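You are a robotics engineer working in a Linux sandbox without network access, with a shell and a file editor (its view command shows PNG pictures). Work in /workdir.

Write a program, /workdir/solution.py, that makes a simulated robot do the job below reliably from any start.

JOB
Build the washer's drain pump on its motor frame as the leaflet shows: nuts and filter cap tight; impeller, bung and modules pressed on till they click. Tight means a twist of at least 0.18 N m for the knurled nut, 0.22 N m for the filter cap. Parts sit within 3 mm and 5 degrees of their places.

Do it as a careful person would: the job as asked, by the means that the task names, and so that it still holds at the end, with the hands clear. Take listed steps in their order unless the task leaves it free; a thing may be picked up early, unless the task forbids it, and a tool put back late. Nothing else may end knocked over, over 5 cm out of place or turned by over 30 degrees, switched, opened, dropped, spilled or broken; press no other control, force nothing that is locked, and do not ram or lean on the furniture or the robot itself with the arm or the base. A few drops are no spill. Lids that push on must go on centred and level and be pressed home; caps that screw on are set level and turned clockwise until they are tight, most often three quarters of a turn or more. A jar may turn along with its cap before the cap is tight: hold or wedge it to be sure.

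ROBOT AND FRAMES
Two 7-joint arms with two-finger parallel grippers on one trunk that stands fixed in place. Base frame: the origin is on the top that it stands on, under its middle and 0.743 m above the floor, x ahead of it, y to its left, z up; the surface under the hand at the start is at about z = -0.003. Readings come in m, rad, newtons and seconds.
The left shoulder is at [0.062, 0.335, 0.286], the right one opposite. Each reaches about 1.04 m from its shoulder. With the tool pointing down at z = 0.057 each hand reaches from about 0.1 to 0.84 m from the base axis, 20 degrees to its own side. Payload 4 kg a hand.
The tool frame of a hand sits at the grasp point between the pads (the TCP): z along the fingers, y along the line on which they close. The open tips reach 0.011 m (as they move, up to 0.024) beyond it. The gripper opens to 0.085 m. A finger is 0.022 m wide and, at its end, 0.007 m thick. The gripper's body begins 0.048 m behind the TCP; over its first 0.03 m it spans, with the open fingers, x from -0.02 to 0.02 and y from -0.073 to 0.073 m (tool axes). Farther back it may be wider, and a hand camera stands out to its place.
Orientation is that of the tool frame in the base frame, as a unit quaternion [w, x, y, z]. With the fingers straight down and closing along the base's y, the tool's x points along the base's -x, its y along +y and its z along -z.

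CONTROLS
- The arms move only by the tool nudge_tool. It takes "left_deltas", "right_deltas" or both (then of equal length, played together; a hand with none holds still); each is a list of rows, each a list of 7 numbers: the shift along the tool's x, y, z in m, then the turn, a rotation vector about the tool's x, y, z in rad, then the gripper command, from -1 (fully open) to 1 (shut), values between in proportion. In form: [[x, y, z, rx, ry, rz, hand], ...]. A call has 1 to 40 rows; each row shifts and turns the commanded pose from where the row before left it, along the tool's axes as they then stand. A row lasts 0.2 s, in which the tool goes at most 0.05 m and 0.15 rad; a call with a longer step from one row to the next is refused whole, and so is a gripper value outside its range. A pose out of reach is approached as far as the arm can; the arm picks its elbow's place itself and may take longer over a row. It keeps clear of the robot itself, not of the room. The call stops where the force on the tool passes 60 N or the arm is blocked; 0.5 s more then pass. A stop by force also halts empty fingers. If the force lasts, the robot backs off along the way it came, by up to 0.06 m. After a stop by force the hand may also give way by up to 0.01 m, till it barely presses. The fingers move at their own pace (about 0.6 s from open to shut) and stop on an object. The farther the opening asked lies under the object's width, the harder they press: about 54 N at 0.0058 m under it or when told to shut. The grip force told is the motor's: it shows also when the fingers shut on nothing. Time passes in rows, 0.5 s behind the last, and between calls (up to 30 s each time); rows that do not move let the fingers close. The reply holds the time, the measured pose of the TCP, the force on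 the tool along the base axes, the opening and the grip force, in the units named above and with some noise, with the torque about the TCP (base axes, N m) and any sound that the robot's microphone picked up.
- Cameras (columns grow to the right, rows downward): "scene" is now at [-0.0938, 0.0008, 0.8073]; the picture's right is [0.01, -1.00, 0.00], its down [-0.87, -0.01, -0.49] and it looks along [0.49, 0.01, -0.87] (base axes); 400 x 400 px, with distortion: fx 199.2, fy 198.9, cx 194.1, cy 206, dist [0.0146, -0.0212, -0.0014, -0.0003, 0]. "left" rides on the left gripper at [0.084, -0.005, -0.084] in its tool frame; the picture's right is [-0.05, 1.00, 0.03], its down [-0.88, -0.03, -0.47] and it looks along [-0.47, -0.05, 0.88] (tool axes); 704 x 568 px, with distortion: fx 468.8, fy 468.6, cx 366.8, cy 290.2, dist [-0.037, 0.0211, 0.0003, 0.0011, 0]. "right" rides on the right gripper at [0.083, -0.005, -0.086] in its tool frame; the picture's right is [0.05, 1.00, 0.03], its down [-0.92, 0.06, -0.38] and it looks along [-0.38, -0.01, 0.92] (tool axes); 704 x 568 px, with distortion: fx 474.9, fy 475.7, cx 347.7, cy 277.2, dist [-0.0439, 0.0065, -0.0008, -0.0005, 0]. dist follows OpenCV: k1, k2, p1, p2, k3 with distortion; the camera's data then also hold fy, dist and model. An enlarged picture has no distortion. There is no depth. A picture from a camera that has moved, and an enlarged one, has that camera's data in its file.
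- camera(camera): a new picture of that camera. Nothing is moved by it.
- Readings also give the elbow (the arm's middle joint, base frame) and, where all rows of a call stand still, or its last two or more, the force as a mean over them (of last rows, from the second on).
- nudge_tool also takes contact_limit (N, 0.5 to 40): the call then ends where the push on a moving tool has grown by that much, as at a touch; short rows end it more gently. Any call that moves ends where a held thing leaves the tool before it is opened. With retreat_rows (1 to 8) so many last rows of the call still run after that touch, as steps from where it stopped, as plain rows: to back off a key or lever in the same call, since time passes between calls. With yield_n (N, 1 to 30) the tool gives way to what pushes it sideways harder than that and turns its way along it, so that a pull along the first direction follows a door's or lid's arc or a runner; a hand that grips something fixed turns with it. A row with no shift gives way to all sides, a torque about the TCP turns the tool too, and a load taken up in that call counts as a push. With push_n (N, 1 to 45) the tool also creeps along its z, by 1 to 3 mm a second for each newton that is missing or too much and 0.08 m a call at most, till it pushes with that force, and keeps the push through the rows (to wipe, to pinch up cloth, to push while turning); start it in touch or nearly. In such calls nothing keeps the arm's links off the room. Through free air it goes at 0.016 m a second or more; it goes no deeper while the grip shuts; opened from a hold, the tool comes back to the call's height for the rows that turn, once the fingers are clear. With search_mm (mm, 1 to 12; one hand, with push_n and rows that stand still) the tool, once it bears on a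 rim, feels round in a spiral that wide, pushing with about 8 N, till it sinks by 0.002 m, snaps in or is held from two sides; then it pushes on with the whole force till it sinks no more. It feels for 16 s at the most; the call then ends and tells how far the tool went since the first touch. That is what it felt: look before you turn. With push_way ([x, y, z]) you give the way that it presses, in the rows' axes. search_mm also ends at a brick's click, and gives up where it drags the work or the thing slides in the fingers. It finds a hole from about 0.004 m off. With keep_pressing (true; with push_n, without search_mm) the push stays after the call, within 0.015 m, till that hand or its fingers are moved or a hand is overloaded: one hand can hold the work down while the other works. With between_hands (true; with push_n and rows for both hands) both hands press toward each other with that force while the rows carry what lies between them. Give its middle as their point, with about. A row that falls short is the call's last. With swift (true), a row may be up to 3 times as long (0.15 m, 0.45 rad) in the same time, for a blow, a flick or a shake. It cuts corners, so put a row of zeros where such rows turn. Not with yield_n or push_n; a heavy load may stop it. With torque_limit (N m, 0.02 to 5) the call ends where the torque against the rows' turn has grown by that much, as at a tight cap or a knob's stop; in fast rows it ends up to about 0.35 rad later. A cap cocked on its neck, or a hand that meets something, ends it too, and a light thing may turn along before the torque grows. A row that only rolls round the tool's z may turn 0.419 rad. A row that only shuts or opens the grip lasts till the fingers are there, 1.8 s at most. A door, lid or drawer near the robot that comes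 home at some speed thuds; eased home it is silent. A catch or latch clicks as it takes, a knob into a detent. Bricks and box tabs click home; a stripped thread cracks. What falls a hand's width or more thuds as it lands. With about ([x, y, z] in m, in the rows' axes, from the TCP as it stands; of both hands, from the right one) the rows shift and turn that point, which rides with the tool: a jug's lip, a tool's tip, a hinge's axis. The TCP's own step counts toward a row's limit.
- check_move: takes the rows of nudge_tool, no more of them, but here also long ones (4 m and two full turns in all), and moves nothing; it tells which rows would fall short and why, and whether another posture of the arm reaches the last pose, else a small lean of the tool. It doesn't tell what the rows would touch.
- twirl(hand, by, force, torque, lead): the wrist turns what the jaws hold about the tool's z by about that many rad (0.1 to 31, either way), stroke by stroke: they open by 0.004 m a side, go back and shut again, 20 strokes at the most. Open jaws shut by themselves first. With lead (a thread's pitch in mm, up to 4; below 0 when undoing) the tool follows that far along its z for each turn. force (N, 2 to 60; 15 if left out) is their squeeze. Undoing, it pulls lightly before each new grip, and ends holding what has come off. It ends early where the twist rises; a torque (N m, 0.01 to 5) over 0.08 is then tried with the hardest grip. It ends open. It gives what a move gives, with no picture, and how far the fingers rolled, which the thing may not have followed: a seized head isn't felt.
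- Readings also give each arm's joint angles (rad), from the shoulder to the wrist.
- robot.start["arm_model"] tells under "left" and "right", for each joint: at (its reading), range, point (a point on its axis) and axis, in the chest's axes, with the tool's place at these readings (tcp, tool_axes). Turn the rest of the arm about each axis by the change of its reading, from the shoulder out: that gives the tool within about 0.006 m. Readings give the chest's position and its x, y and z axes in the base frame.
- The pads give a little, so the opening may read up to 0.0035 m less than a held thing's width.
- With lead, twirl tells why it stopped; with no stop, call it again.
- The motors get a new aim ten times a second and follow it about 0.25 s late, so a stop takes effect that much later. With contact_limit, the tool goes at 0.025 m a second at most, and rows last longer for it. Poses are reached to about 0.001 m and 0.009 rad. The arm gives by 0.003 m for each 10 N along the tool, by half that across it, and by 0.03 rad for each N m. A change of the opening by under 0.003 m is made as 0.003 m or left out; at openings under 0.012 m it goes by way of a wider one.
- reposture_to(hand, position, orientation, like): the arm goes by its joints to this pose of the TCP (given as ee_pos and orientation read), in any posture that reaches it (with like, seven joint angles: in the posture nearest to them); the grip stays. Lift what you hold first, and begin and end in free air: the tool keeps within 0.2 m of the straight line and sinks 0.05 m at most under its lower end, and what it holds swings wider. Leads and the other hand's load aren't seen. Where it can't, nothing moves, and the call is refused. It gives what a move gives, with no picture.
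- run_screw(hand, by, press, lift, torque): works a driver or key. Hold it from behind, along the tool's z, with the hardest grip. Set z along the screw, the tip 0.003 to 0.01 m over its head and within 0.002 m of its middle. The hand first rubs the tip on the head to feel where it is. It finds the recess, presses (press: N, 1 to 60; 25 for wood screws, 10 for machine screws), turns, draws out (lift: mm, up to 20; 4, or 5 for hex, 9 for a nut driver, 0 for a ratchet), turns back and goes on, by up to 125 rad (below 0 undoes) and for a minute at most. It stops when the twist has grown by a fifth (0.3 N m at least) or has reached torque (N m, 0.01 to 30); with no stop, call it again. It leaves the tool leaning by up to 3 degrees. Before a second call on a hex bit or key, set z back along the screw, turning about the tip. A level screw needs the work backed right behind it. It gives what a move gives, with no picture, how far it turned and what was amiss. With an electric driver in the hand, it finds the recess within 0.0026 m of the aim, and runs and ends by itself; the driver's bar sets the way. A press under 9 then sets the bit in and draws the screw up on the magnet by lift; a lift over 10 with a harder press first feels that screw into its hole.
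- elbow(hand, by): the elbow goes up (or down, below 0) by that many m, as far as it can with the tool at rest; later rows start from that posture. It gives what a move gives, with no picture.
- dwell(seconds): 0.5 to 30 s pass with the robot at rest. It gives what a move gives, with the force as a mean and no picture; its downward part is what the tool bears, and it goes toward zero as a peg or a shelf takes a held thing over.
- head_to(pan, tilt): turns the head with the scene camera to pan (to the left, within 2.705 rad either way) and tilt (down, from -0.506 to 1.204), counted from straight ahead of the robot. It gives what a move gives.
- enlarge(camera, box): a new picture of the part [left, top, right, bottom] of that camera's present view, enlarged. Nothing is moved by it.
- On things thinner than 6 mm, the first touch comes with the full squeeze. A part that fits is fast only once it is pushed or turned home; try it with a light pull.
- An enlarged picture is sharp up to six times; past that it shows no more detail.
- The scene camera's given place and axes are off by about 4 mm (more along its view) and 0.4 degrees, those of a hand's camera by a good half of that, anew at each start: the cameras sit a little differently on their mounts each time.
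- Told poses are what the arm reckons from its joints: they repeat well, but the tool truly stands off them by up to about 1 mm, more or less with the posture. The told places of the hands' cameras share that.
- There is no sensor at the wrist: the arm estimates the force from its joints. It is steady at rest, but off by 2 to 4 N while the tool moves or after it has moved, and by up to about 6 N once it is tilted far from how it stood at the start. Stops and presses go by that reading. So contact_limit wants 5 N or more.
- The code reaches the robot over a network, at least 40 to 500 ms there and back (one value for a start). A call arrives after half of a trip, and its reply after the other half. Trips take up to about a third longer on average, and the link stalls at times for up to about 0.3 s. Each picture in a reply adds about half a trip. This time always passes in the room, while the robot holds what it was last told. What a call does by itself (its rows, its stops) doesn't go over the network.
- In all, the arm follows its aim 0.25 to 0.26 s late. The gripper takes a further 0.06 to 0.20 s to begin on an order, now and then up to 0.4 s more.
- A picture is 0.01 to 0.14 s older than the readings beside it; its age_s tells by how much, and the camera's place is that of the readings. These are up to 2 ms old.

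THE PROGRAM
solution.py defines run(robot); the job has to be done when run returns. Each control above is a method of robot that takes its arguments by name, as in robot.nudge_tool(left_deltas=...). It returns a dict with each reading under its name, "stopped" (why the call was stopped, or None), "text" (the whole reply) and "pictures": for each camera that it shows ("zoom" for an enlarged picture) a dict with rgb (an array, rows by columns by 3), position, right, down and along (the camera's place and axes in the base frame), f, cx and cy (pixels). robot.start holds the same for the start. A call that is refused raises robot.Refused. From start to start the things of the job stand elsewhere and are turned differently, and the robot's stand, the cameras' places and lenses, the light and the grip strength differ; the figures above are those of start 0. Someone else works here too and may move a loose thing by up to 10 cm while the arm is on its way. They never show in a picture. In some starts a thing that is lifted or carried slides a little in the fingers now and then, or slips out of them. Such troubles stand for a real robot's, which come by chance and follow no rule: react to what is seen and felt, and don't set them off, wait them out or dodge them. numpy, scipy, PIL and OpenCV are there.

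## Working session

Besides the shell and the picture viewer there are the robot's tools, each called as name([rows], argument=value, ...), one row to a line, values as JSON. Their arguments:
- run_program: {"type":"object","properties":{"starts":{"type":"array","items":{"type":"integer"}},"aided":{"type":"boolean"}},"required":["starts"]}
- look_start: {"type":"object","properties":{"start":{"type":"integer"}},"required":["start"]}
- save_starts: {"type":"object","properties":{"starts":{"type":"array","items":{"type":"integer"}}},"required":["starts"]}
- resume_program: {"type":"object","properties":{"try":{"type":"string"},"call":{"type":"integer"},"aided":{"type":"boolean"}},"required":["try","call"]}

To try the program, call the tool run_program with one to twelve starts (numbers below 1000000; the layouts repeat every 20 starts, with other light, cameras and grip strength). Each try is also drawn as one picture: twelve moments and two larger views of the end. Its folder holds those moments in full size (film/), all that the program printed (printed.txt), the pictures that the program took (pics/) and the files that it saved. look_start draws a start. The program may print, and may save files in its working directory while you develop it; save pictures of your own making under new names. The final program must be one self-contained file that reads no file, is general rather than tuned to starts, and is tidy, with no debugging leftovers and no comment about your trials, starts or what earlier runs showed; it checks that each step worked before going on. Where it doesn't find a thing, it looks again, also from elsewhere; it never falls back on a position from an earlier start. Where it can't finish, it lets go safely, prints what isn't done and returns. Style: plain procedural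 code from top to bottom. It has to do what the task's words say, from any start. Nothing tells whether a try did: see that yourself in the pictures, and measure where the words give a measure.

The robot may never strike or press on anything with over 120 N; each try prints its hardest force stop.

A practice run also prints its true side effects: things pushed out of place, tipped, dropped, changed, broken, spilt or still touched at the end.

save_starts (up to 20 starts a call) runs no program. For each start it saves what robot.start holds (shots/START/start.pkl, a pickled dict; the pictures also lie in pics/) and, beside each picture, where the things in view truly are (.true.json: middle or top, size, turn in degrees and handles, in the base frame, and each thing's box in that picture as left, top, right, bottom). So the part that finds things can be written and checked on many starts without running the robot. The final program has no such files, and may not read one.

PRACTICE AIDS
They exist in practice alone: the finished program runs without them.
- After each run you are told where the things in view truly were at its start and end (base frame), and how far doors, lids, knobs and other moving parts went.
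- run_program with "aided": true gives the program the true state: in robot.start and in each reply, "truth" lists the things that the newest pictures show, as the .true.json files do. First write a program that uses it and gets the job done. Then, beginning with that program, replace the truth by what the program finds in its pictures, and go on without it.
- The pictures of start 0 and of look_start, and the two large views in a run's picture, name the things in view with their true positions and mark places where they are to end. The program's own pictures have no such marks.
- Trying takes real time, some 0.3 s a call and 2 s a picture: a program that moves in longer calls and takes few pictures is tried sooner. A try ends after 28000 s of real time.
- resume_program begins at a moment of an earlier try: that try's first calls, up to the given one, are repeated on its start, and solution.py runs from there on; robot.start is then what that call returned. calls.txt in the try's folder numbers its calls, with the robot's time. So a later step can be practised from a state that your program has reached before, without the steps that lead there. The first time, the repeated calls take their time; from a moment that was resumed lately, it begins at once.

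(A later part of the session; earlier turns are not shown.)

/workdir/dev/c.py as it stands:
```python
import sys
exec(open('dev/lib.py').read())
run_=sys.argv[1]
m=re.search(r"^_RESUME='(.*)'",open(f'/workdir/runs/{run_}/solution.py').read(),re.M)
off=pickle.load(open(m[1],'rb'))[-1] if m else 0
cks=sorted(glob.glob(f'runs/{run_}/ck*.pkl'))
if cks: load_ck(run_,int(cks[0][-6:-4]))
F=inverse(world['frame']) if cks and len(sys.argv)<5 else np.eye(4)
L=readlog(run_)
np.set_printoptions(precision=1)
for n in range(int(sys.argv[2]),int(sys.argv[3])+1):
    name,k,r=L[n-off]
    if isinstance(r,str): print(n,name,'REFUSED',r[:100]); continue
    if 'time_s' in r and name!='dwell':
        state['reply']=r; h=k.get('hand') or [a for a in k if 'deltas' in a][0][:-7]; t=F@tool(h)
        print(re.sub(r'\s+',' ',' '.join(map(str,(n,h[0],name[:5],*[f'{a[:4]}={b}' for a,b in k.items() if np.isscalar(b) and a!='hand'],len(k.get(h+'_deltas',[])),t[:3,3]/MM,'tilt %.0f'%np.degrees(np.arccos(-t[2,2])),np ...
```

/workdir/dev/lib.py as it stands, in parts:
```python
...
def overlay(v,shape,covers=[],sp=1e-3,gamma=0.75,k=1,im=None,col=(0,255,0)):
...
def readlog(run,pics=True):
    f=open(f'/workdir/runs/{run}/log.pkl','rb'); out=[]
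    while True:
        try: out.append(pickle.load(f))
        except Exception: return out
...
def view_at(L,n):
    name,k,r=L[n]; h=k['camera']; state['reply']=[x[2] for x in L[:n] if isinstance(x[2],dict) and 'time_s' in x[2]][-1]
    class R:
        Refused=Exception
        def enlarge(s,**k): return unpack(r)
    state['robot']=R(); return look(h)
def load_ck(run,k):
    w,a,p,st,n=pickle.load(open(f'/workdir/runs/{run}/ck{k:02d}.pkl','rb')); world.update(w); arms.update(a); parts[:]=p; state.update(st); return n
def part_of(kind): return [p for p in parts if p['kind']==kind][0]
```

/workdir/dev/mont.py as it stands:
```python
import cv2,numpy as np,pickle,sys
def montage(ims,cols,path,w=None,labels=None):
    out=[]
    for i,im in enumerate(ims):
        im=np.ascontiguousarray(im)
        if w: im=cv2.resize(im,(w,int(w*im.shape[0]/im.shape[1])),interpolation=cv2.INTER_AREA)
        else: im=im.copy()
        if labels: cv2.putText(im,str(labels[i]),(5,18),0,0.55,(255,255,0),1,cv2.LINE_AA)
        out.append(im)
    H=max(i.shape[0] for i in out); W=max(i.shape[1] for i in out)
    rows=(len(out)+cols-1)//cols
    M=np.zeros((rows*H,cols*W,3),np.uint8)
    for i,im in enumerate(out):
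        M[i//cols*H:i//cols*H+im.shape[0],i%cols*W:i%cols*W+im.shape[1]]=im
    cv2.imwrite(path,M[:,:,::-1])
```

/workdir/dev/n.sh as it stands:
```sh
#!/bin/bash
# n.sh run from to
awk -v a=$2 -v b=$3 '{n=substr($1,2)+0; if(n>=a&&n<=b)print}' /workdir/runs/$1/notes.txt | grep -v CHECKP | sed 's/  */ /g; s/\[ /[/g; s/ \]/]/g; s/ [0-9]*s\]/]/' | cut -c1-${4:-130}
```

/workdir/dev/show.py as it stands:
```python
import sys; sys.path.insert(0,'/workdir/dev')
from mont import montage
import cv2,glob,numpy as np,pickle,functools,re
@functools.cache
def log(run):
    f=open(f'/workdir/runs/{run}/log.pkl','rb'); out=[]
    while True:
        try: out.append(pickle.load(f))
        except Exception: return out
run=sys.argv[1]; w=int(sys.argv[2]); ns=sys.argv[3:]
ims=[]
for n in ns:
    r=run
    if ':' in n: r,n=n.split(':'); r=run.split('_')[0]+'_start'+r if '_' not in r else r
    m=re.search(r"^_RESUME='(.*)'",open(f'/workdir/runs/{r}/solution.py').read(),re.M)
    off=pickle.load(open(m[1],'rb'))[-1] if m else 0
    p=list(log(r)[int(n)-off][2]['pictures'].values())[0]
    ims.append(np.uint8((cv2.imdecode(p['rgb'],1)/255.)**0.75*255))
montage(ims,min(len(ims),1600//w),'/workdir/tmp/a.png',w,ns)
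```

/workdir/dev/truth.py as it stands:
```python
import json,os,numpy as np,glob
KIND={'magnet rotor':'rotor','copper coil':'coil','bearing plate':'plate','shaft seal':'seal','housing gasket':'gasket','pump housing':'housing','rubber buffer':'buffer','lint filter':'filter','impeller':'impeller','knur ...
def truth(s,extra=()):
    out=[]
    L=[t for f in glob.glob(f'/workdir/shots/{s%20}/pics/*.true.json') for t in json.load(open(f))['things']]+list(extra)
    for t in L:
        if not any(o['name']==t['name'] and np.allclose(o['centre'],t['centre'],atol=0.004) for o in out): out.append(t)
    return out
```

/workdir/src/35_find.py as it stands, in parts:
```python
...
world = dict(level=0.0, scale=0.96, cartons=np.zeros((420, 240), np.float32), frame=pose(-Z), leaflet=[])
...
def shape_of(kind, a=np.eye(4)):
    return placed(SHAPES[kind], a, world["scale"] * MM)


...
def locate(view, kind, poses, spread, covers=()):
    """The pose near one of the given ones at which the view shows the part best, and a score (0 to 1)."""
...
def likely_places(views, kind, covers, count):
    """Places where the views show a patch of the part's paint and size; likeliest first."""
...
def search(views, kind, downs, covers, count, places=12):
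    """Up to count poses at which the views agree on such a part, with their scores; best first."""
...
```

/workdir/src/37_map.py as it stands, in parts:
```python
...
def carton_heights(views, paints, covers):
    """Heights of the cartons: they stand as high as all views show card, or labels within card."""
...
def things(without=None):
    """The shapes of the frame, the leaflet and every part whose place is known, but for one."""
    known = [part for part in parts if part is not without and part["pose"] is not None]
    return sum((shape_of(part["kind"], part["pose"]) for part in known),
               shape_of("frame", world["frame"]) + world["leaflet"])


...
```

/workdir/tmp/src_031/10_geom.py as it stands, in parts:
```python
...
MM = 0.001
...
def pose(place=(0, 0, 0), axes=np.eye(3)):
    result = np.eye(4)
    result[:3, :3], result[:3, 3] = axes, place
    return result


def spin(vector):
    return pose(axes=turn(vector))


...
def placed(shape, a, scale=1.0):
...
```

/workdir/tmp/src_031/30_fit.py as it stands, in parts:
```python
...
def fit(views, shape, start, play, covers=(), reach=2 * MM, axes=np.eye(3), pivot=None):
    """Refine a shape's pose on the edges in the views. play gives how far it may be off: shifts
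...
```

View /workdir/tmp/a.png

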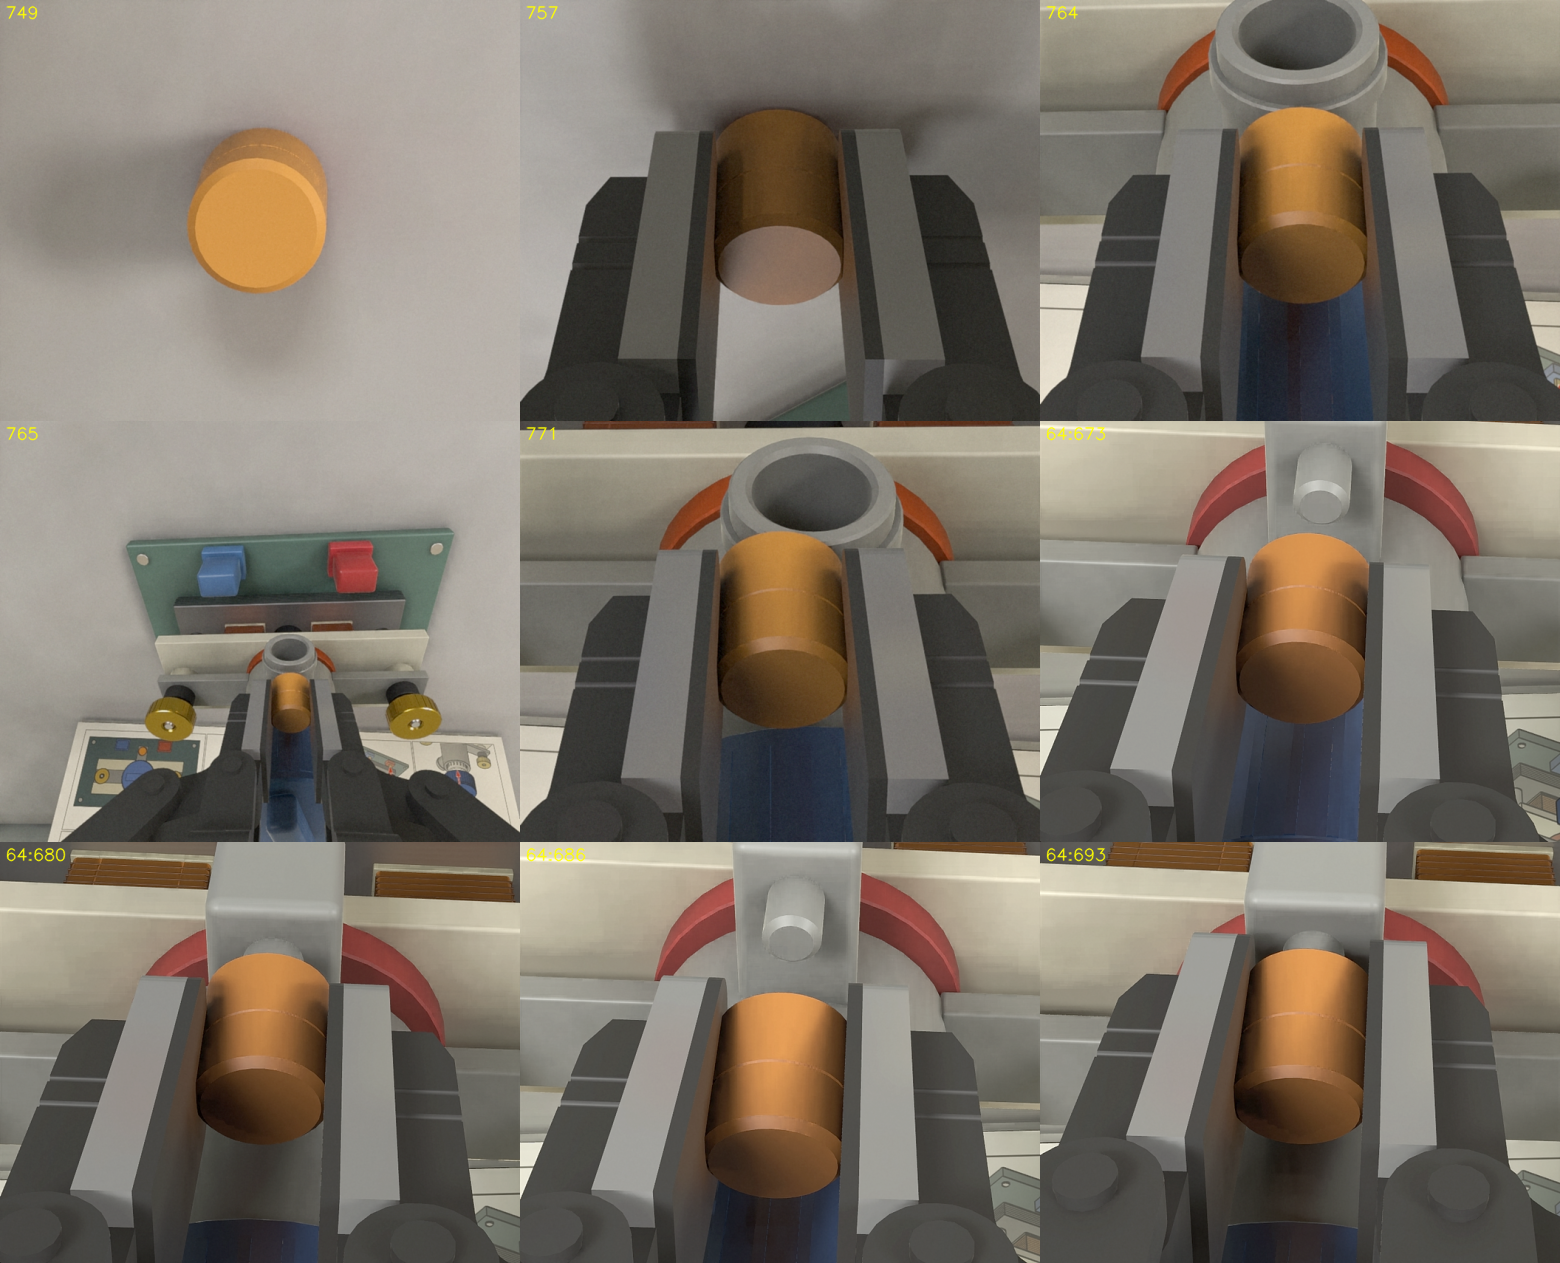

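```bash
cd /workdir && grep -h -E "housing" runs/037_start65/notes.txt | cut -c1-150; for s in 60 61 62 63 64 67 69 72 77; do grep -h -E "(found|sight|seat) housing" runs/037_start$s/notes.txt | awk '{printf "%s %s %s | ", $3,$5,$6; if($3=="found") printf "%s %s | ",$(NF-2),$NF}'; echo; done; cat dev/lib.py
```

```text
[92 135s] found housing [ 0.44 -0.37 -0.01] 0.75 up 1.0
[327 527s] == plan housing right 0.01 lean 0 
[330 530s] sight housing right 0.61 [-0.08 -0.   -0.01] [0.21 0.12 0.24]
[350 555s] pic seat housing 0.75 [ 0.23  0.07 -1.35] 0.36
found [ 0.34 | 1.10 1.0 | sight left 1.01 | pic housing 1.06 | 
found [ 0.55 | 0.92 1.0 | sight right 0.79 | pic housing 1.19 | 
found [ 0.46 | 0.93 1.0 | sight left 1.00 | pic housing 1.21 | 
found [ 0.42 | 0.85 1.0 | sight left 1.15 | pic housing 1.16 | 
found [ 0.41 | 0.89 1.0 | sight left 0.96 | pic housing 1.14 | 
found [ 0.49 | 0.91 1.0 | sight right 0.63 | sight right 0.63 | pic housing 0.71 | 
found [ 0.56 | 0.89 1.0 | sight right 0.89 | pic housing 1.07 | 
found [ 0.52 | 1.10 1.0 | sight right 0.90 | pic housing 1.12 | 
found [ 0.53 | 0.88 1.0 | sight right 0.93 | pic housing 1.13 | 
import sys,pickle,json,os,re,glob,time
sys.path.insert(0,'/workdir/dev')
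from mont import montage
from truth import truth,KIND
for _f in sorted(glob.glob('/workdir/src/*.py')): exec(compile(open(_f).read(),_f,'exec'))
np.set_printoptions(precision=3,suppress=True,linewidth=200)
cv2.setNumThreads(1)
def overlay(v,shape,covers=[],sp=1e-3,gamma=0.75,k=1,im=None,col=(0,255,0)):
    if im is None:
        im=(((v['rgb']/255.)**gamma)*255).astype(np.uint8)
        im=cv2.resize(im,None,fx=k,fy=k,interpolation=cv2.INTER_CUBIC)
    if not shape: return im
    pts,n,o=edges_of(v,shape,list(covers),sp)
    for p,oo in zip(project(v,pts),o):
        p=(p+0.5)*k-0.5
        cv2.circle(im,(int(p[0]*16),int(p[1]*16)),10,col if oo else (255,0,255),-1,cv2.LINE_AA,4)
    return im
SCALE=[0.992,0.937,0.981,0.93,0.943,0.962,0.943,0.93,0.968,0.93,0.981,0.975,0.987,0.956,0.956,0.981,0.968,0.93,0.924,0.943]
def note(*a): print(*a)
def readlog(run,pics=True):
    f=open(f'/workdir/runs/{run}/log.pkl','rb'); out=[]
    while True:
        try: out.append(pickle.load(f))
        except Exception: return out
def unpack(r): return dict(r,pictures={k:dict(p,rgb=cv2.imdecode(p['rgb'],1)) for k,p in r.get('pictures',{}).items()})
class Replay:
    class Refused(Exception): pass
    def __init__(s,run,at=0): s.log=readlog(run); s.start=unpack(s.log[0][2]); s.i=at
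    def __getattr__(s,n):
        def f(**k):
            s.i+=1
            if s.i>=len(s.log) or s.log[s.i][0]!=n: raise SystemExit(f'replay diverged at {s.i}: {n}')
            r=s.log[s.i][2]
            if isinstance(r,str): raise s.Refused(r)
            return unpack(r)
        return f
def view_at(L,n):
    name,k,r=L[n]; h=k['camera']; state['reply']=[x[2] for x in L[:n] if isinstance(x[2],dict) and 'time_s' in x[2]][-1]
    class R:
        Refused=Exception
        def enlarge(s,**k): return unpack(r)
    state['robot']=R(); return look(h)
def load_ck(run,k):
    w,a,p,st,n=pickle.load(open(f'/workdir/runs/{run}/ck{k:02d}.pkl','rb')); world.update(w); arms.update(a); parts[:]=p; state.update(st); return n
def part_of(kind): return [p for p in parts if p['kind']==kind][0]
```

```bash
cd /workdir && dev/n.sh 037_start67 375 440 150 | grep -v kept; python dev/show.py 037_start65 520 330 334 350 67:384 67:388 67:440 2>&1 | tail -1
```

```text
[376] push 14 {} [-3.6 -0.9 13.3] []
[377] push 24 {} [-7.3 -4.1 24.3] ['heard: snap']
[377] end [1.2 0.37 -0.33]
[381] frame 0.63 [-0.38 1.06 -0.72]
[382] pic seat impeller 0.98 [0.03 -0.14 -1.06] 0.44
[382] == plan housing right 0.00 lean -0 
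[385] sight housing right 0.63 [-0. 0.94 -0.03] [0.26 -0.24 -0.2]
[389] gripped 46.7 of 48.4, 42 N, 0.33 [1.07 -0.16 -0.18] [0.28 -0.62 0.01]
[391] slip 0.11 0.11 [-0.19 0.42 -0.55] [-0.27 -1.04 -1.08] gap 2.16
[393] !!!! TROUBLE the housing slipped out of the fingers
[402] seems housing [485.77 -251.71 23.79] 0.89 up 1.0
[411] pic examined housing 3 [('0.88', 'up 1.00', '-0'), ('0.37', 'up -0.56', '-0')]
[411] == plan housing right 0.00 lean 0 
[414] sight housing right 0.63 [-0.72 0.92 -0.04] [0.14 -0.08 -0.46]
[418] gripped 46.7 of 48.4, 43 N, 0.36 [0.42 0.03 -0.01] [0.44 -0.5 0.03]
[426] frame 0.55 [-0.02 -0.22 -0.09]
[429] lowered [0.14 0.36 -0.15] [-3.8 -0.5 5.2] False None
[430] end [0.14 0.36 -0.15]
[434] frame 0.60 [-0.04 0.07 -0.33]
[435] pic seat housing 0.71 [0.13 -0.34 -1.07] 0.37
[435] == plan buffer right 0.00 lean -0 
[439] sight buffer right 0.99 [-1.31 0.93 -0.01] [-0. -0. -0.77]
IndexError: list index out of range
```

```bash
cd /workdir && python dev/show.py 037_start65 400 330 334 350 67:385 67:389 67:390 67:391 67:435 2>&1 | tail -1; python dev/show.py 037_start65 400 330 334 350 67:385 67:389 67:391 67:435 2>&1 | tail -1
```

```text
IndexError: list index out of range
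```

View /workdir/tmp/a.png

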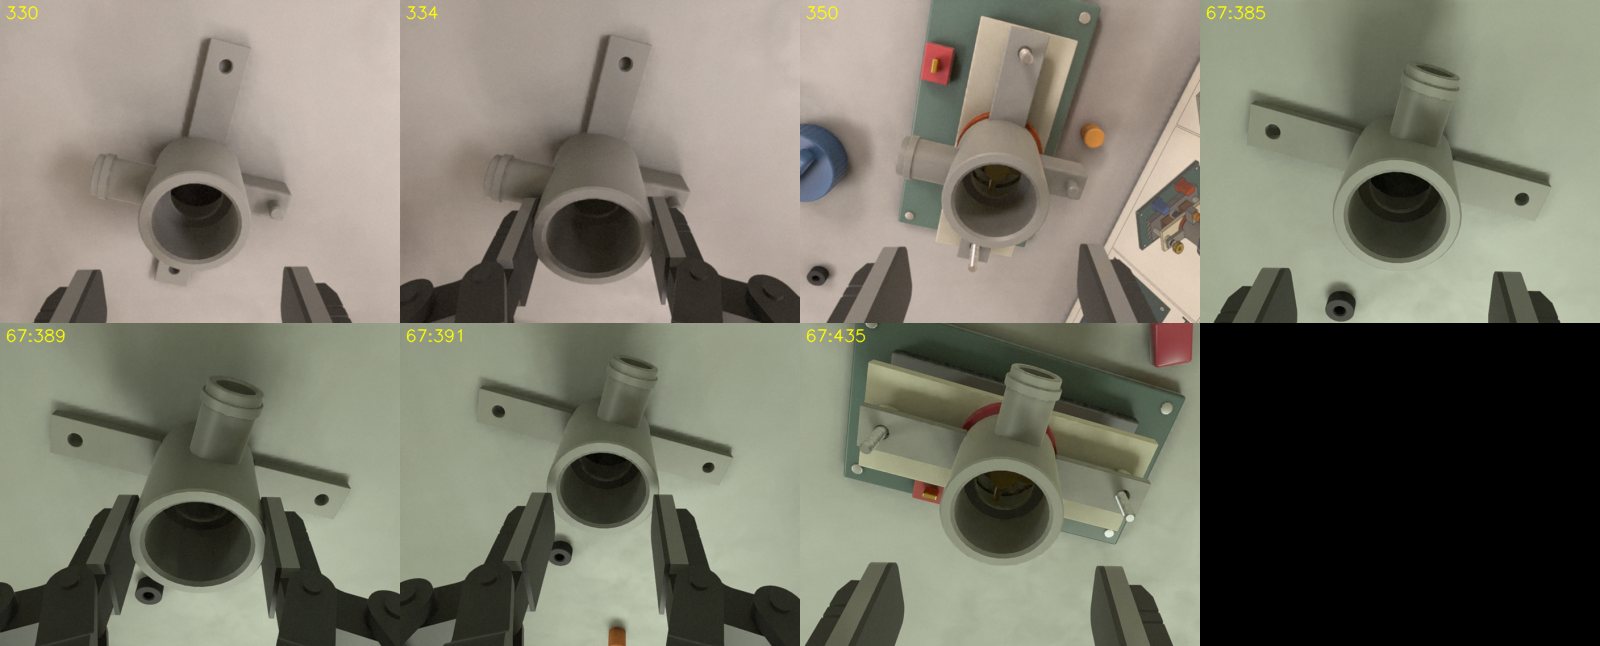

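```bash
cd /workdir && cat > dev/t40.py <<'E'
exec(open('dev/lib.py').read())
for run in sys.argv[1:]:
  for d in sorted(glob.glob(f'runs/{run}_*')):
    r=os.path.basename(d); txt=open(d+'/notes.txt').read()
    ns=[(int(m[1]),m[2]) for m in re.finditer(r'^\[(\d+) \d+s\] (sight|pic seat) housing',txt,re.M)]
    if not ns or not os.path.exists(d+'/ck07.pkl'): continue
    load_ck(r,7); L=readlog(r); p=part_of('housing'); out=[]
    for n,what in (ns[0],ns[-1]):
        v=view_at(L,n); e=p['pose'] if what=='sight' else world['frame']@pose(72*MM*world['scale']*Z)
        res=[]
        for a in (0,np.pi):
            w,s=locate(v,'housing',[e@spin(a*Z)],0.008,things(p))
            sh=shape_of('housing')
            _,s2=fit([v],sh[4:],w,[.2*MM]*3+[.002]*3,things(p)+placed(sh[:4],w),0.6*MM)
            res.append('%.2f/%.2f'%(s,s2))
        out.append(what[:5]+' '+' '.join(res))
    print(r,' | '.join(out),flush=True)
E
python dev/t40.py 037 030
```

```text
037_start60 sight 1.01/0.72 0.75/0.23 | pic s 1.06/0.61 0.79/0.14
037_start61 sight 0.79/0.76 0.56/0.08 | pic s 1.17/0.75 0.53/0.11
037_start62 sight 1.00/0.62 0.37/0.09 | pic s 1.22/0.66 0.95/0.26
037_start63 sight 1.15/0.73 0.84/0.14 | pic s 1.17/0.67 0.90/0.18
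037_start64 sight 0.96/0.75 0.20/0.13 | pic s 1.19/0.70 0.91/0.06
037_start65 sight 0.61/0.07 0.76/0.49 | pic s 0.76/0.14 1.00/0.46
037_start67 sight 0.63/0.71 0.48/0.07 | pic s 0.73/0.79 0.50/0.06
037_start69 sight 0.89/0.51 0.75/0.16 | pic s 0.99/0.58 0.75/0.20
037_start72 sight 0.90/0.57 0.76/0.14 | pic s 0.93/0.55 0.78/0.18
037_start77 sight 0.93/0.61 0.74/0.17 | pic s 1.16/0.78 0.87/0.19
030_start43 sight 0.78/0.65 0.56/0.14 | pic s 1.22/0.68 0.97/0.17
030_start47 sight 0.95/0.62 0.77/0.16 | pic s 0.98/0.49 0.80/0.16
030_start48 sight 0.98/0.65 0.76/0.18 | pic s 0.92/0.56 0.75/0.20
030_start50 sight 0.89/0.77 0.71/0.14 | pic s 1.17/0.59 0.95/0.16
030_start53 sight 0.95/0.51 0.82/0.17 | pic s 1.09/0.67 0.78/0.13
030_start54 sight 0.85/0.74 0.63/0.10 | pic s 1.14/0.63 0.90/0.08
030_start55 sight 0.94/0.79 0.71/0.22 | pic s 0.86/0.76 0.61/0.21
030_start56 sight 0.87/0.57 0.75/0.19 | pic s 0.90/0.66 0.77/0.26
030_start58 sight 1.08/0.61 0.85/0.12 | pic s 1.14/0.60 0.89/0.15
030_start59 sight 0.70/0.45 0.61/0.09 | pic s 0.60/0.38 0.53/0.21
```

```bash
cd /workdir && cat > dev/clk.py <<'E'
import re,glob,sys
for kind in sys.argv[2:]:
  print('#',kind)
  for b in sys.argv[1].split(','):
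    for d in sorted(glob.glob(f'runs/{b}_*')):
        cur=None; out=[]
        for l in open(d+'/notes.txt'):
            m=re.search(r'== plan (\S+) (\w)\S* \S+ lean (\S+)',l)
            if m:
                cur=m[1]
                if cur==kind: out.append('|'+m[2]+m[3])
            if cur!=kind: continue
            m=re.search(r'(lowered|searched|end) \[\s*(\S+)\s+(\S+)\s+([-\d.]+)',l)
            if m: out.append('%s(%.1f %.1f %.1f)'%(m[1][0],*map(float,m.groups()[1:])))
            m=re.search(r'push (\d+) {}.*',l)
            if m and ('snap' in l or m[1]=='45'): out.append(m[1]+'*'*('snap' in l))
        if out: print(d[-7:],' '.join(out)[:170])
E
python dev/clk.py 037,030 impeller bung
```

```text
# impeller
start60 |r0 l(0.2 0.6 1.6) 24* e(1.1 0.6 -0.0)
start61 |l-0 l(0.9 -0.3 8.2) s(0.5 -0.9 1.4) 24* e(0.9 -0.4 -0.1)
start62 |l-0 l(0.6 0.2 7.4) s(1.0 -2.3 0.9) 24* e(1.5 -2.4 -0.4)
start63 |l0 l(0.3 0.1 1.0) 24* e(1.2 -0.1 -0.6)
start64 |l-0 l(0.5 -0.2 1.6) 24* e(1.5 -0.8 0.7)
start65 |r-0 l(0.6 0.0 8.7) s(0.4 -0.2 0.9) 24* e(0.6 -0.4 -0.1)
start67 |r-0 l(0.3 0.1 1.0) 24* e(1.2 0.4 -0.3)
start69 |r-40 |l-0 l(0.6 -0.3 2.2) 24* e(1.1 -0.5 1.0)
start72 |r-0 l(0.0 0.6 8.5) s(-0.3 -0.6 0.9) 24* e(0.3 0.2 -0.4)
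start76 |r0 l(0.3 1.1 6.1) 45 l(-0.5 0.0 1.5) 45 |r-0 l(1.0 2.0 6.5) 45 |r-0 l(1.4 2.2 6.2) 45 |r-0 l(0.5 0.2 6.3) 45 |r-0 l(0.2 0.3 6.3) 45 |r-0 l(-0.4 0.6 5.9) 45 |r-0 l(-0.0 1
start77 |l-0 l(0.3 -0.1 6.9) s(0.5 -0.3 0.8) 24* e(1.6 -1.0 -0.4)
start43 |l-0 l(0.5 -0.2 1.1) 18* e(1.3 -0.1 0.0)
start47 |r-0 l(0.0 0.2 1.9) 18* e(0.9 0.6 0.8)
start48 |r-10 |r-18 l(0.5 0.4 7.8) s(0.5 -1.9 8.1) l(0.3 -0.4 8.0) s(1.2 -2.9 8.5) l(0.4 0.5 7.9) s(-0.8 0.3 8.3) |r0 l(0.5 0.1 8.7) s(0.2 -0.6 1.0) 18* e(0.3 -0.2 -0.2)
start50 |l10 l(0.3 -0.3 8.2) s(-0.3 -1.3 1.1) 32* e(1.2 -1.4 -0.6)
start53 |r10 l(0.6 0.3 0.8) 18* e(0.9 0.5 -0.1)
start54 |r0 l(-0.5 0.6 2.6) 18* e(0.1 1.4 1.2)
start55 |l-0 l(0.8 0.5 9.1) s(2.0 -1.7 1.3) 18* e(1.9 -2.1 0.0)
start56 |r-0 l(0.0 1.0 2.0) 32* e(1.2 2.7 0.6)
start58 |l0 l(1.0 -0.2 1.1) 18* e(0.9 -0.4 0.0)
start59 |l-40 l(0.4 -0.3 10.2) s(-2.8 -1.1 1.5) 18* e(-1.7 -0.8 -0.1)
# bung
start60 |l-10 l(0.5 0.7 6.0) 24* e(0.5 0.6 -0.3)
start61 |l-10 l(0.7 0.2 5.9) 24* e(0.3 0.3 -0.2)
start62 |l-10 l(-0.1 0.6 6.6) s(-2.0 0.4 5.0) 24* e(-0.5 0.5 0.3)
start63 |r-10 l(0.6 -0.6 7.3) s(0.3 -2.2 5.3) 34* e(0.2 -0.7 -0.4)
start64 |l-10 l(0.4 0.5 7.3) s(1.4 1.1 6.3) 45 l(-0.4 -0.3 8.3) s(3.3 0.6 4.2) 45 l(-0.0 0.4 8.1) s(3.2 0.7 3.7) 45 |r-10 l(1.1 0.7 7.3) s(1.6 1.4 6.4) 34* e(1.1 0.9 -0.2)
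start65 |l-10 l(0.7 -0.5 19.6) s(-0.1 -3.6 19.1) l(-0.3 -1.0 19.0) s(-4.4 -0.2 18.8) l(0.0 0.3 18.6) s(-3.6 -1.3 18.1) |l-10 l(0.4 -0.5 19.4) s(-0.1 -4.4 19.1) l(-0.1 -1.2 18.9) 
start67 |r-10 l(-0.2 -0.6 7.2) s(-1.9 -1.6 5.4) 24* e(-0.5 -0.5 0.4)
start69 |r-10 l(0.3 -0.3 5.3) 24* e(0.3 -0.2 -0.2)
start72 |r-20 l(1.2 0.6 4.8) 34* e(1.8 0.6 -4.1)
start77 |r20 l(0.4 -1.6 6.0) 45 l(2.1 -1.5 -4.7) 45 l(1.7 -1.8 -4.4) 45 |r-10 l(0.2 -0.8 6.7) s(-0.1 -3.0 4.1) 34* e(0.2 -0.8 -2.3)
start43 |r-20 l(1.0 0.4 6.7) 32* e(1.3 0.4 -0.1)
start47 |r-10 l(0.6 0.8 6.9) 32* e(0.3 1.1 0.6)
start48 |l-10 l(0.1 1.0 8.4) s(0.5 0.2 6.4) 32* e(0.3 0.2 0.9)
start50 |l-10 l(0.8 -0.6 6.0) 32* e(0.5 -0.6 0.5)
start53 |l-10 l(-0.5 -0.3 7.5) s(-1.6 -0.5 5.5) 32* e(-1.6 -0.7 0.7)
start54 |r20 l(0.7 0.8 8.9) s(1.0 0.9 8.2) l(0.5 0.7 9.7) s(-0.7 -0.6 7.6) l(0.1 0.5 8.5) s(-1.2 -0.3 7.9) |r-10 l(-0.4 0.6 9.1) s(-0.9 -0.9 7.5) 32* e(-1.6 -0.6 2.2)
start55 |r-20 l(0.0 -0.6 8.8) s(-1.6 -1.3 6.1) 45* e(-0.7 -0.9 -3.2)
start58 |l-10 l(0.1 -0.4 8.9) s(-1.8 -1.0 6.9) 32* e(-1.4 -1.1 1.3)
start59 |l-30 l(-0.3 0.7 8.0) s(-2.2 1.3 5.0) 32* e(-2.1 1.1 -0.9)
```

```bash
cd /workdir && python dev/c.py 037_start76 341 353; python dev/show.py 037_start76 400 336 343 348 354 359 408 413 419
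```

```text
341 r nudge 6 [ -0.4 -0.6 136.3] tilt 0 [-0.9 -0.1 -1.3] w29.9 
342 r nudge 2 [ -1.1 -0.2 128.9] tilt 0 [-1.1 -0.6 0.6] w29.9 
345 r nudge 2 [ -0.8 -0.9 124.6] tilt 0 [-1. 0.2 1.3] w29.9 
346 r nudge 2 [ -1.1 -1.7 119.9] tilt 0 [-0.3 0.2 0. ] w29.9 
347 r nudge cont=8 7 [ -2.2 -1.3 113.3] tilt 0 [-1.5 0.1 1.1] w29.9 stopped in row 6 (right hand): the force on the tool changed by as much as was asked; the 
349 r nudge push=14 8 [ -2.6 -1.2 113.3] tilt 1 [-2.5 -2. 14.4] w29.9 
350 r nudge push=24 8 [ -4.7 -0.5 111.7] tilt 1 [-4.7 -3.3 24. ] w29.9 
351 r nudge push=34 8 [ -6.2 -0.6 102.8] tilt 1 [-5.2 -3. 33. ] w29.9 
352 r nudge push=45 8 [ -6.2 -0.5 102.7] tilt 1 [-8.7 -7.5 45.3] w29.9 
353 r nudge 7 [ -2.3 -1.4 115.6] tilt 0 [-0.8 -0.6 -1.5] w29.9 
```

View /workdir/tmp/a.png

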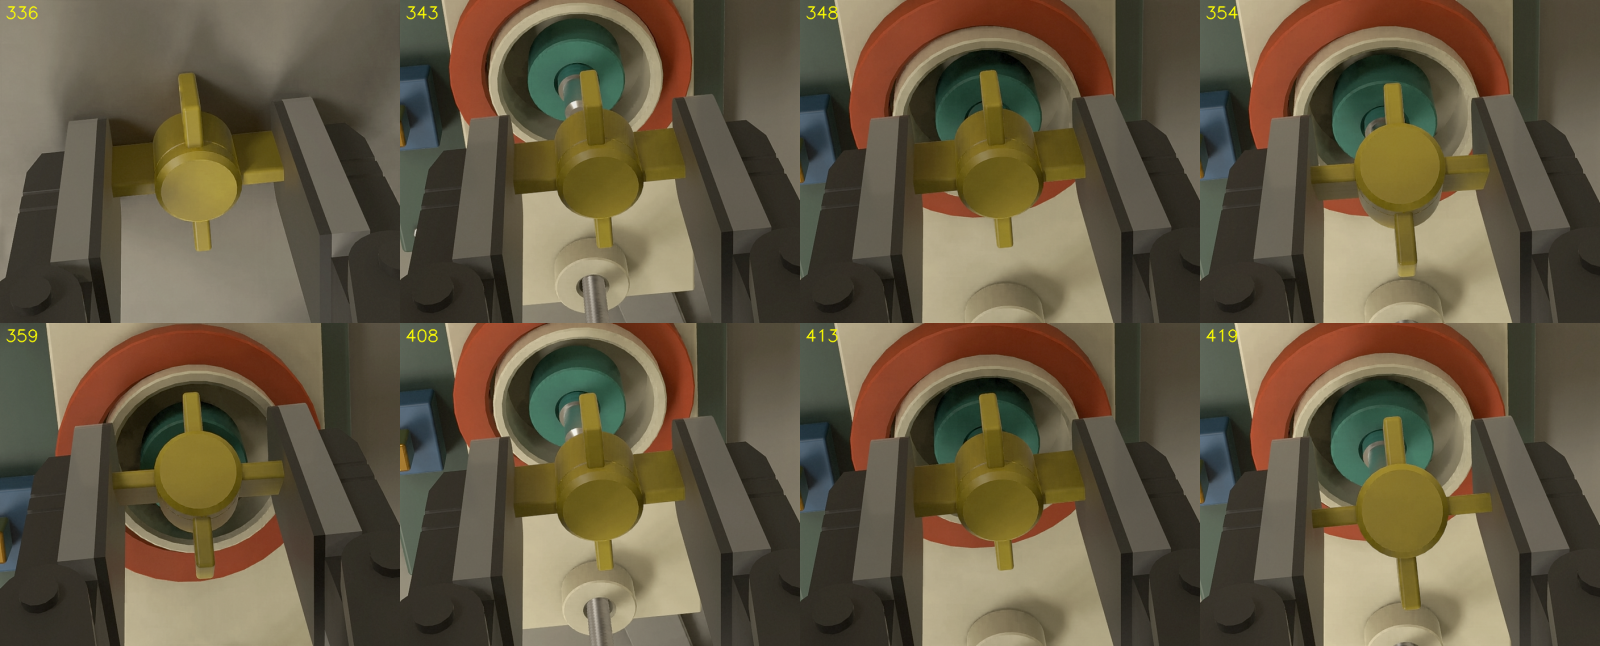

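```bash
cd /workdir && python dev/clk.py 037,030 capacitor cut-out | cut -c1-150; grep -h -o "stopped in row 8.*" runs/037_*/notes.txt | sed 's/(.* hand)//' | cut -c1-250 | sort | uniq -c; grep -h "gripped" runs/0*_start0/notes.txt | tail -5 | cut -c1-60
```

```text
# capacitor
start60 |l40 l(-0.8 0.1 9.5) s(-3.6 0.8 1.6) 24* e(-1.3 0.2 0.5)
start61 |l40 l(-0.1 -0.3 6.0) 24* e(-0.2 -0.2 -0.3)
start62 |l-13 |l50 l(2.1 0.3 4.1) 24* e(1.8 0.2 -1.0)
start63 |l-0 |r-40 l(0.1 -0.4 5.7) 34* e(-0.2 -0.3 -0.4)
start64 |r-40 l(-0.1 0.1 6.4) 24* e(-0.5 0.1 0.7)
start65 |r-0 |l40 l(-0.1 -0.7 9.0) s(-1.6 -1.5 2.8) 24* e(-0.4 -0.8 -0.0)
start67 |r0 |l-40 l(-0.9 -0.3 9.2) s(-2.3 -0.6 5.6) 34* e(-1.3 -0.4 1.9)
start69 |r-50 l(-0.2 0.1 6.3) 24* e(-0.5 0.0 0.4)
start72 |l0 |l-50 l(0.4 -0.6 4.6) 24* e(0.0 -0.6 -0.8)
start77 |l0 |r-40 l(0.6 -0.6 5.0) 34* e(0.1 -0.8 -0.2)
start43 |l0 |r-40 l(0.3 -0.5 4.4) 18* e(-0.1 -0.4 -0.6)
start47 |l10 |l40 l(-0.7 -0.5 3.8) 18* e(-0.9 -0.8 -0.5)
start48 |r0 |l-30 l(0.2 -0.7 5.9) 32* e(-0.2 -0.9 -1.3)
start50 |r-50 |r-30 l(0.5 -0.1 5.5) 32* e(0.6 0.4 0.1)
start53 |l60 l(-0.3 -0.3 6.3) 32* e(-0.6 -0.3 -0.5)
start54 |l0 |r40 l(-0.1 0.2 8.7) s(-2.8 0.9 3.2) 18* e(-2.7 1.0 -1.0)
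start55 |l50 l(-0.2 -0.7 5.1) 18* e(-0.3 -0.7 -0.2)
start58 |r20 |r40 l(-0.2 0.5 5.7) 32* e(-0.5 0.5 -0.6)
start59 |r-10 |r40 l(1.2 -0.5 4.3) 18* e(1.2 -0.2 -0.2)
# cut-out
start60 |r-10 |l-30 |r-30 l(0.5 0.3 5.2) 24* e(0.5 0.2 -0.6)
start61 |r0 |l40 l(-0.5 -0.5 5.7) 34* e(-0.9 -0.4 -0.4)
start62 |r40 l(0.1 -0.4 8.9) s(-2.1 1.3 4.4) 24* e(-1.5 1.3 0.1)
start63 |l-40 |r-40 l(-0.0 -0.1 5.8) 24* e(-0.1 0.2 -0.6)
start64 |r-39 l(-0.6 -0.3 8.9) s(-2.4 -1.3 5.1) 24* e(-0.8 -0.3 2.3)
start65 |r-10 |l40 l(-0.7 0.2 5.7) 34* e(-0.6 0.0 -0.3)
start67 |r-1 |l20 |l-8 l(1.7 -0.6 6.5) s(9.6 -1.1 -4.0) l(-0.6 -0.2 10.5) s(-9.3 -3.2 3.5) l(0.0 0.1 4.8) 45 |l-50 l(-0.1 -0.2 0.6) 24* e(-0.2 -0.3 -4
start69 |r-40 l(-0.4 0.0 6.0) 24* e(-0.4 -0.1 -0.1)
start72 |l-40 |r-50 l(0.5 -0.8 4.8) 24* e(-0.0 -0.9 -1.6)
start77 |r-40 l(-0.0 -0.5 5.5) 34* e(-0.4 -0.3 0.3)
start43 |l-30 |r50 l(-0.8 0.6 7.1) s(-1.1 1.1 4.8) 32* e(-1.4 1.3 -1.0)
start47 |r-0 |l40 l(-0.2 -0.1 5.2) 32* e(-0.8 -0.1 -0.3)
start48 |r-10 |l40 l(-0.5 0.0 9.6) s(3.7 1.5 -0.5) 45 l(-0.2 -0.3 8.0) s(4.0 2.1 -1.8) 45 l(-0.6 -0.3 8.7) s(3.8 1.5 -0.9) 45 |l40 l(-0.4 0.2 5.0) 18*
start50 |l-0 |l40 l(0.5 0.1 5.6) 32* e(-0.2 -0.2 -0.1)
start53 |l-10 |r-40 l(0.1 -0.3 6.0) 32* e(0.1 -0.2 -0.8)
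start54 |r-30 l(-0.2 0.3 7.9) s(-1.3 2.9 5.3) 45 l(-0.2 0.2 7.5) s(-1.0 1.9 5.1) 45* e(-0.8 2.0 -1.7)
start55 |r-0 |l40 l(-0.5 0.3 5.2) 18* e(-0.7 0.1 0.3)
start58 |r-30 l(-0.2 -0.5 6.6) 32* e(-0.5 -0.4 0.6)
start59 |l40 l(-0.6 -0.5 7.9) s(-3.4 0.7 1.9) 45 l(-1.2 -0.1 8.8) s(-3.6 -0.5 2.4) 45 l(-0.9 0.1 8.6) s(-1.9 0.1 3.1) 45 |l40 l(-0.3 -0.2 5.9) 32* e(-
     23 stopped in row 8 : it sank and bears again, or is held from two sides; the commanded pose is now the measured one']
[687 1022s] gripped 21.7 of 21.8, 50 N, 0.96 [ 0.02 -0.56 -0
[725 1085s] gripped 21.7 of 21.8, 48 N, 0.90 [-0.41 -0.38  0
[747 1121s] gripped 21.7 of 21.8, 47 N, 0.97 [-0.16 -0.02  1
[776 1170s] gripped 15.5 of 15.8, 42 N, 0.93 [ 0.15 -0.71 -1
[98 174s] gripped 22.3 of 22.7, 45 N, 0.79 [-0.5  -0.03  0.1
```

```bash
cd /workdir && cat > dev/t41.py <<'E'
exec(open('dev/lib.py').read())
r=sys.argv[1]; load_ck(r,0); L=readlog(r)
ns=[i for i,x in enumerate(L) if x[0]=='enlarge'][:12]; views=[view_at(L,n) for n in ns]
p=part_of('plate'); print(ns)
ims=[overlay(v,shape_of('plate',p['pose'])) for v in views]
c=np.uint8(np.clip(world['cartons']/0.1,0,1)*255).T[::-1,::-1]; c=cv2.resize(np.dstack([c]*3),(704,402)); c=np.vstack([c,np.zeros((166,704,3),np.uint8)])
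montage([ims[i] for i in (2,3,5,8,10,11)]+[c],4,'tmp/a.png',400)
p['pose']=None
world['cartons']=carton_heights(views,'card',things())
c=np.uint8(np.clip(world['cartons']/0.1,0,1)*255).T[::-1,::-1]; c2=cv2.resize(np.dstack([c]*3),(704,402)); c2=np.vstack([c2,np.zeros((166,704,3),np.uint8)])
montage([ims[i] for i in (2,3,5,8,10,11)]+[c2],4,'tmp/a.png',400)
print(likely_places(views,'plate',things(),12))
print([(w[:3,3],s) for w,s in search(views,'plate',[-Z],things(),5)])
E
python dev/t41.py 037_start66
```

```text
[6, 9, 12, 15, 18, 21, 24, 27, 30, 33, 36, 39]
[[ 0.257 -0.527  0.009]
 [ 0.349  0.389  0.009]
 [ 0.817 -0.583  0.009]
 [ 0.129  0.545  0.009]
 [ 0.509  0.297  0.009]
 [ 0.389  0.657  0.009]
 [ 0.093 -0.239  0.009]
 [ 0.449 -0.635  0.009]
 [ 0.561  0.629  0.009]
 [ 0.697 -0.415  0.009]]
[(array([ 0.337,  0.395, -0.002]), np.float64(1.0361726174485189)), (array([ 0.282, -0.544,  0.013]), np.float64(0.7395201546594523)), (array([0.374, 0.655, 0.046]), np.float64(0.3635045129944429)), (array([ 0.403, -0.628,  0.013]), np.float64(0.3498641571379084)), (array([0.542, 0.594, 0.014]), np.float64(0.30417948985964244)), (array([ 0.069, -0.208, -0.001]), np.float64(0.21417296888684123))]
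```

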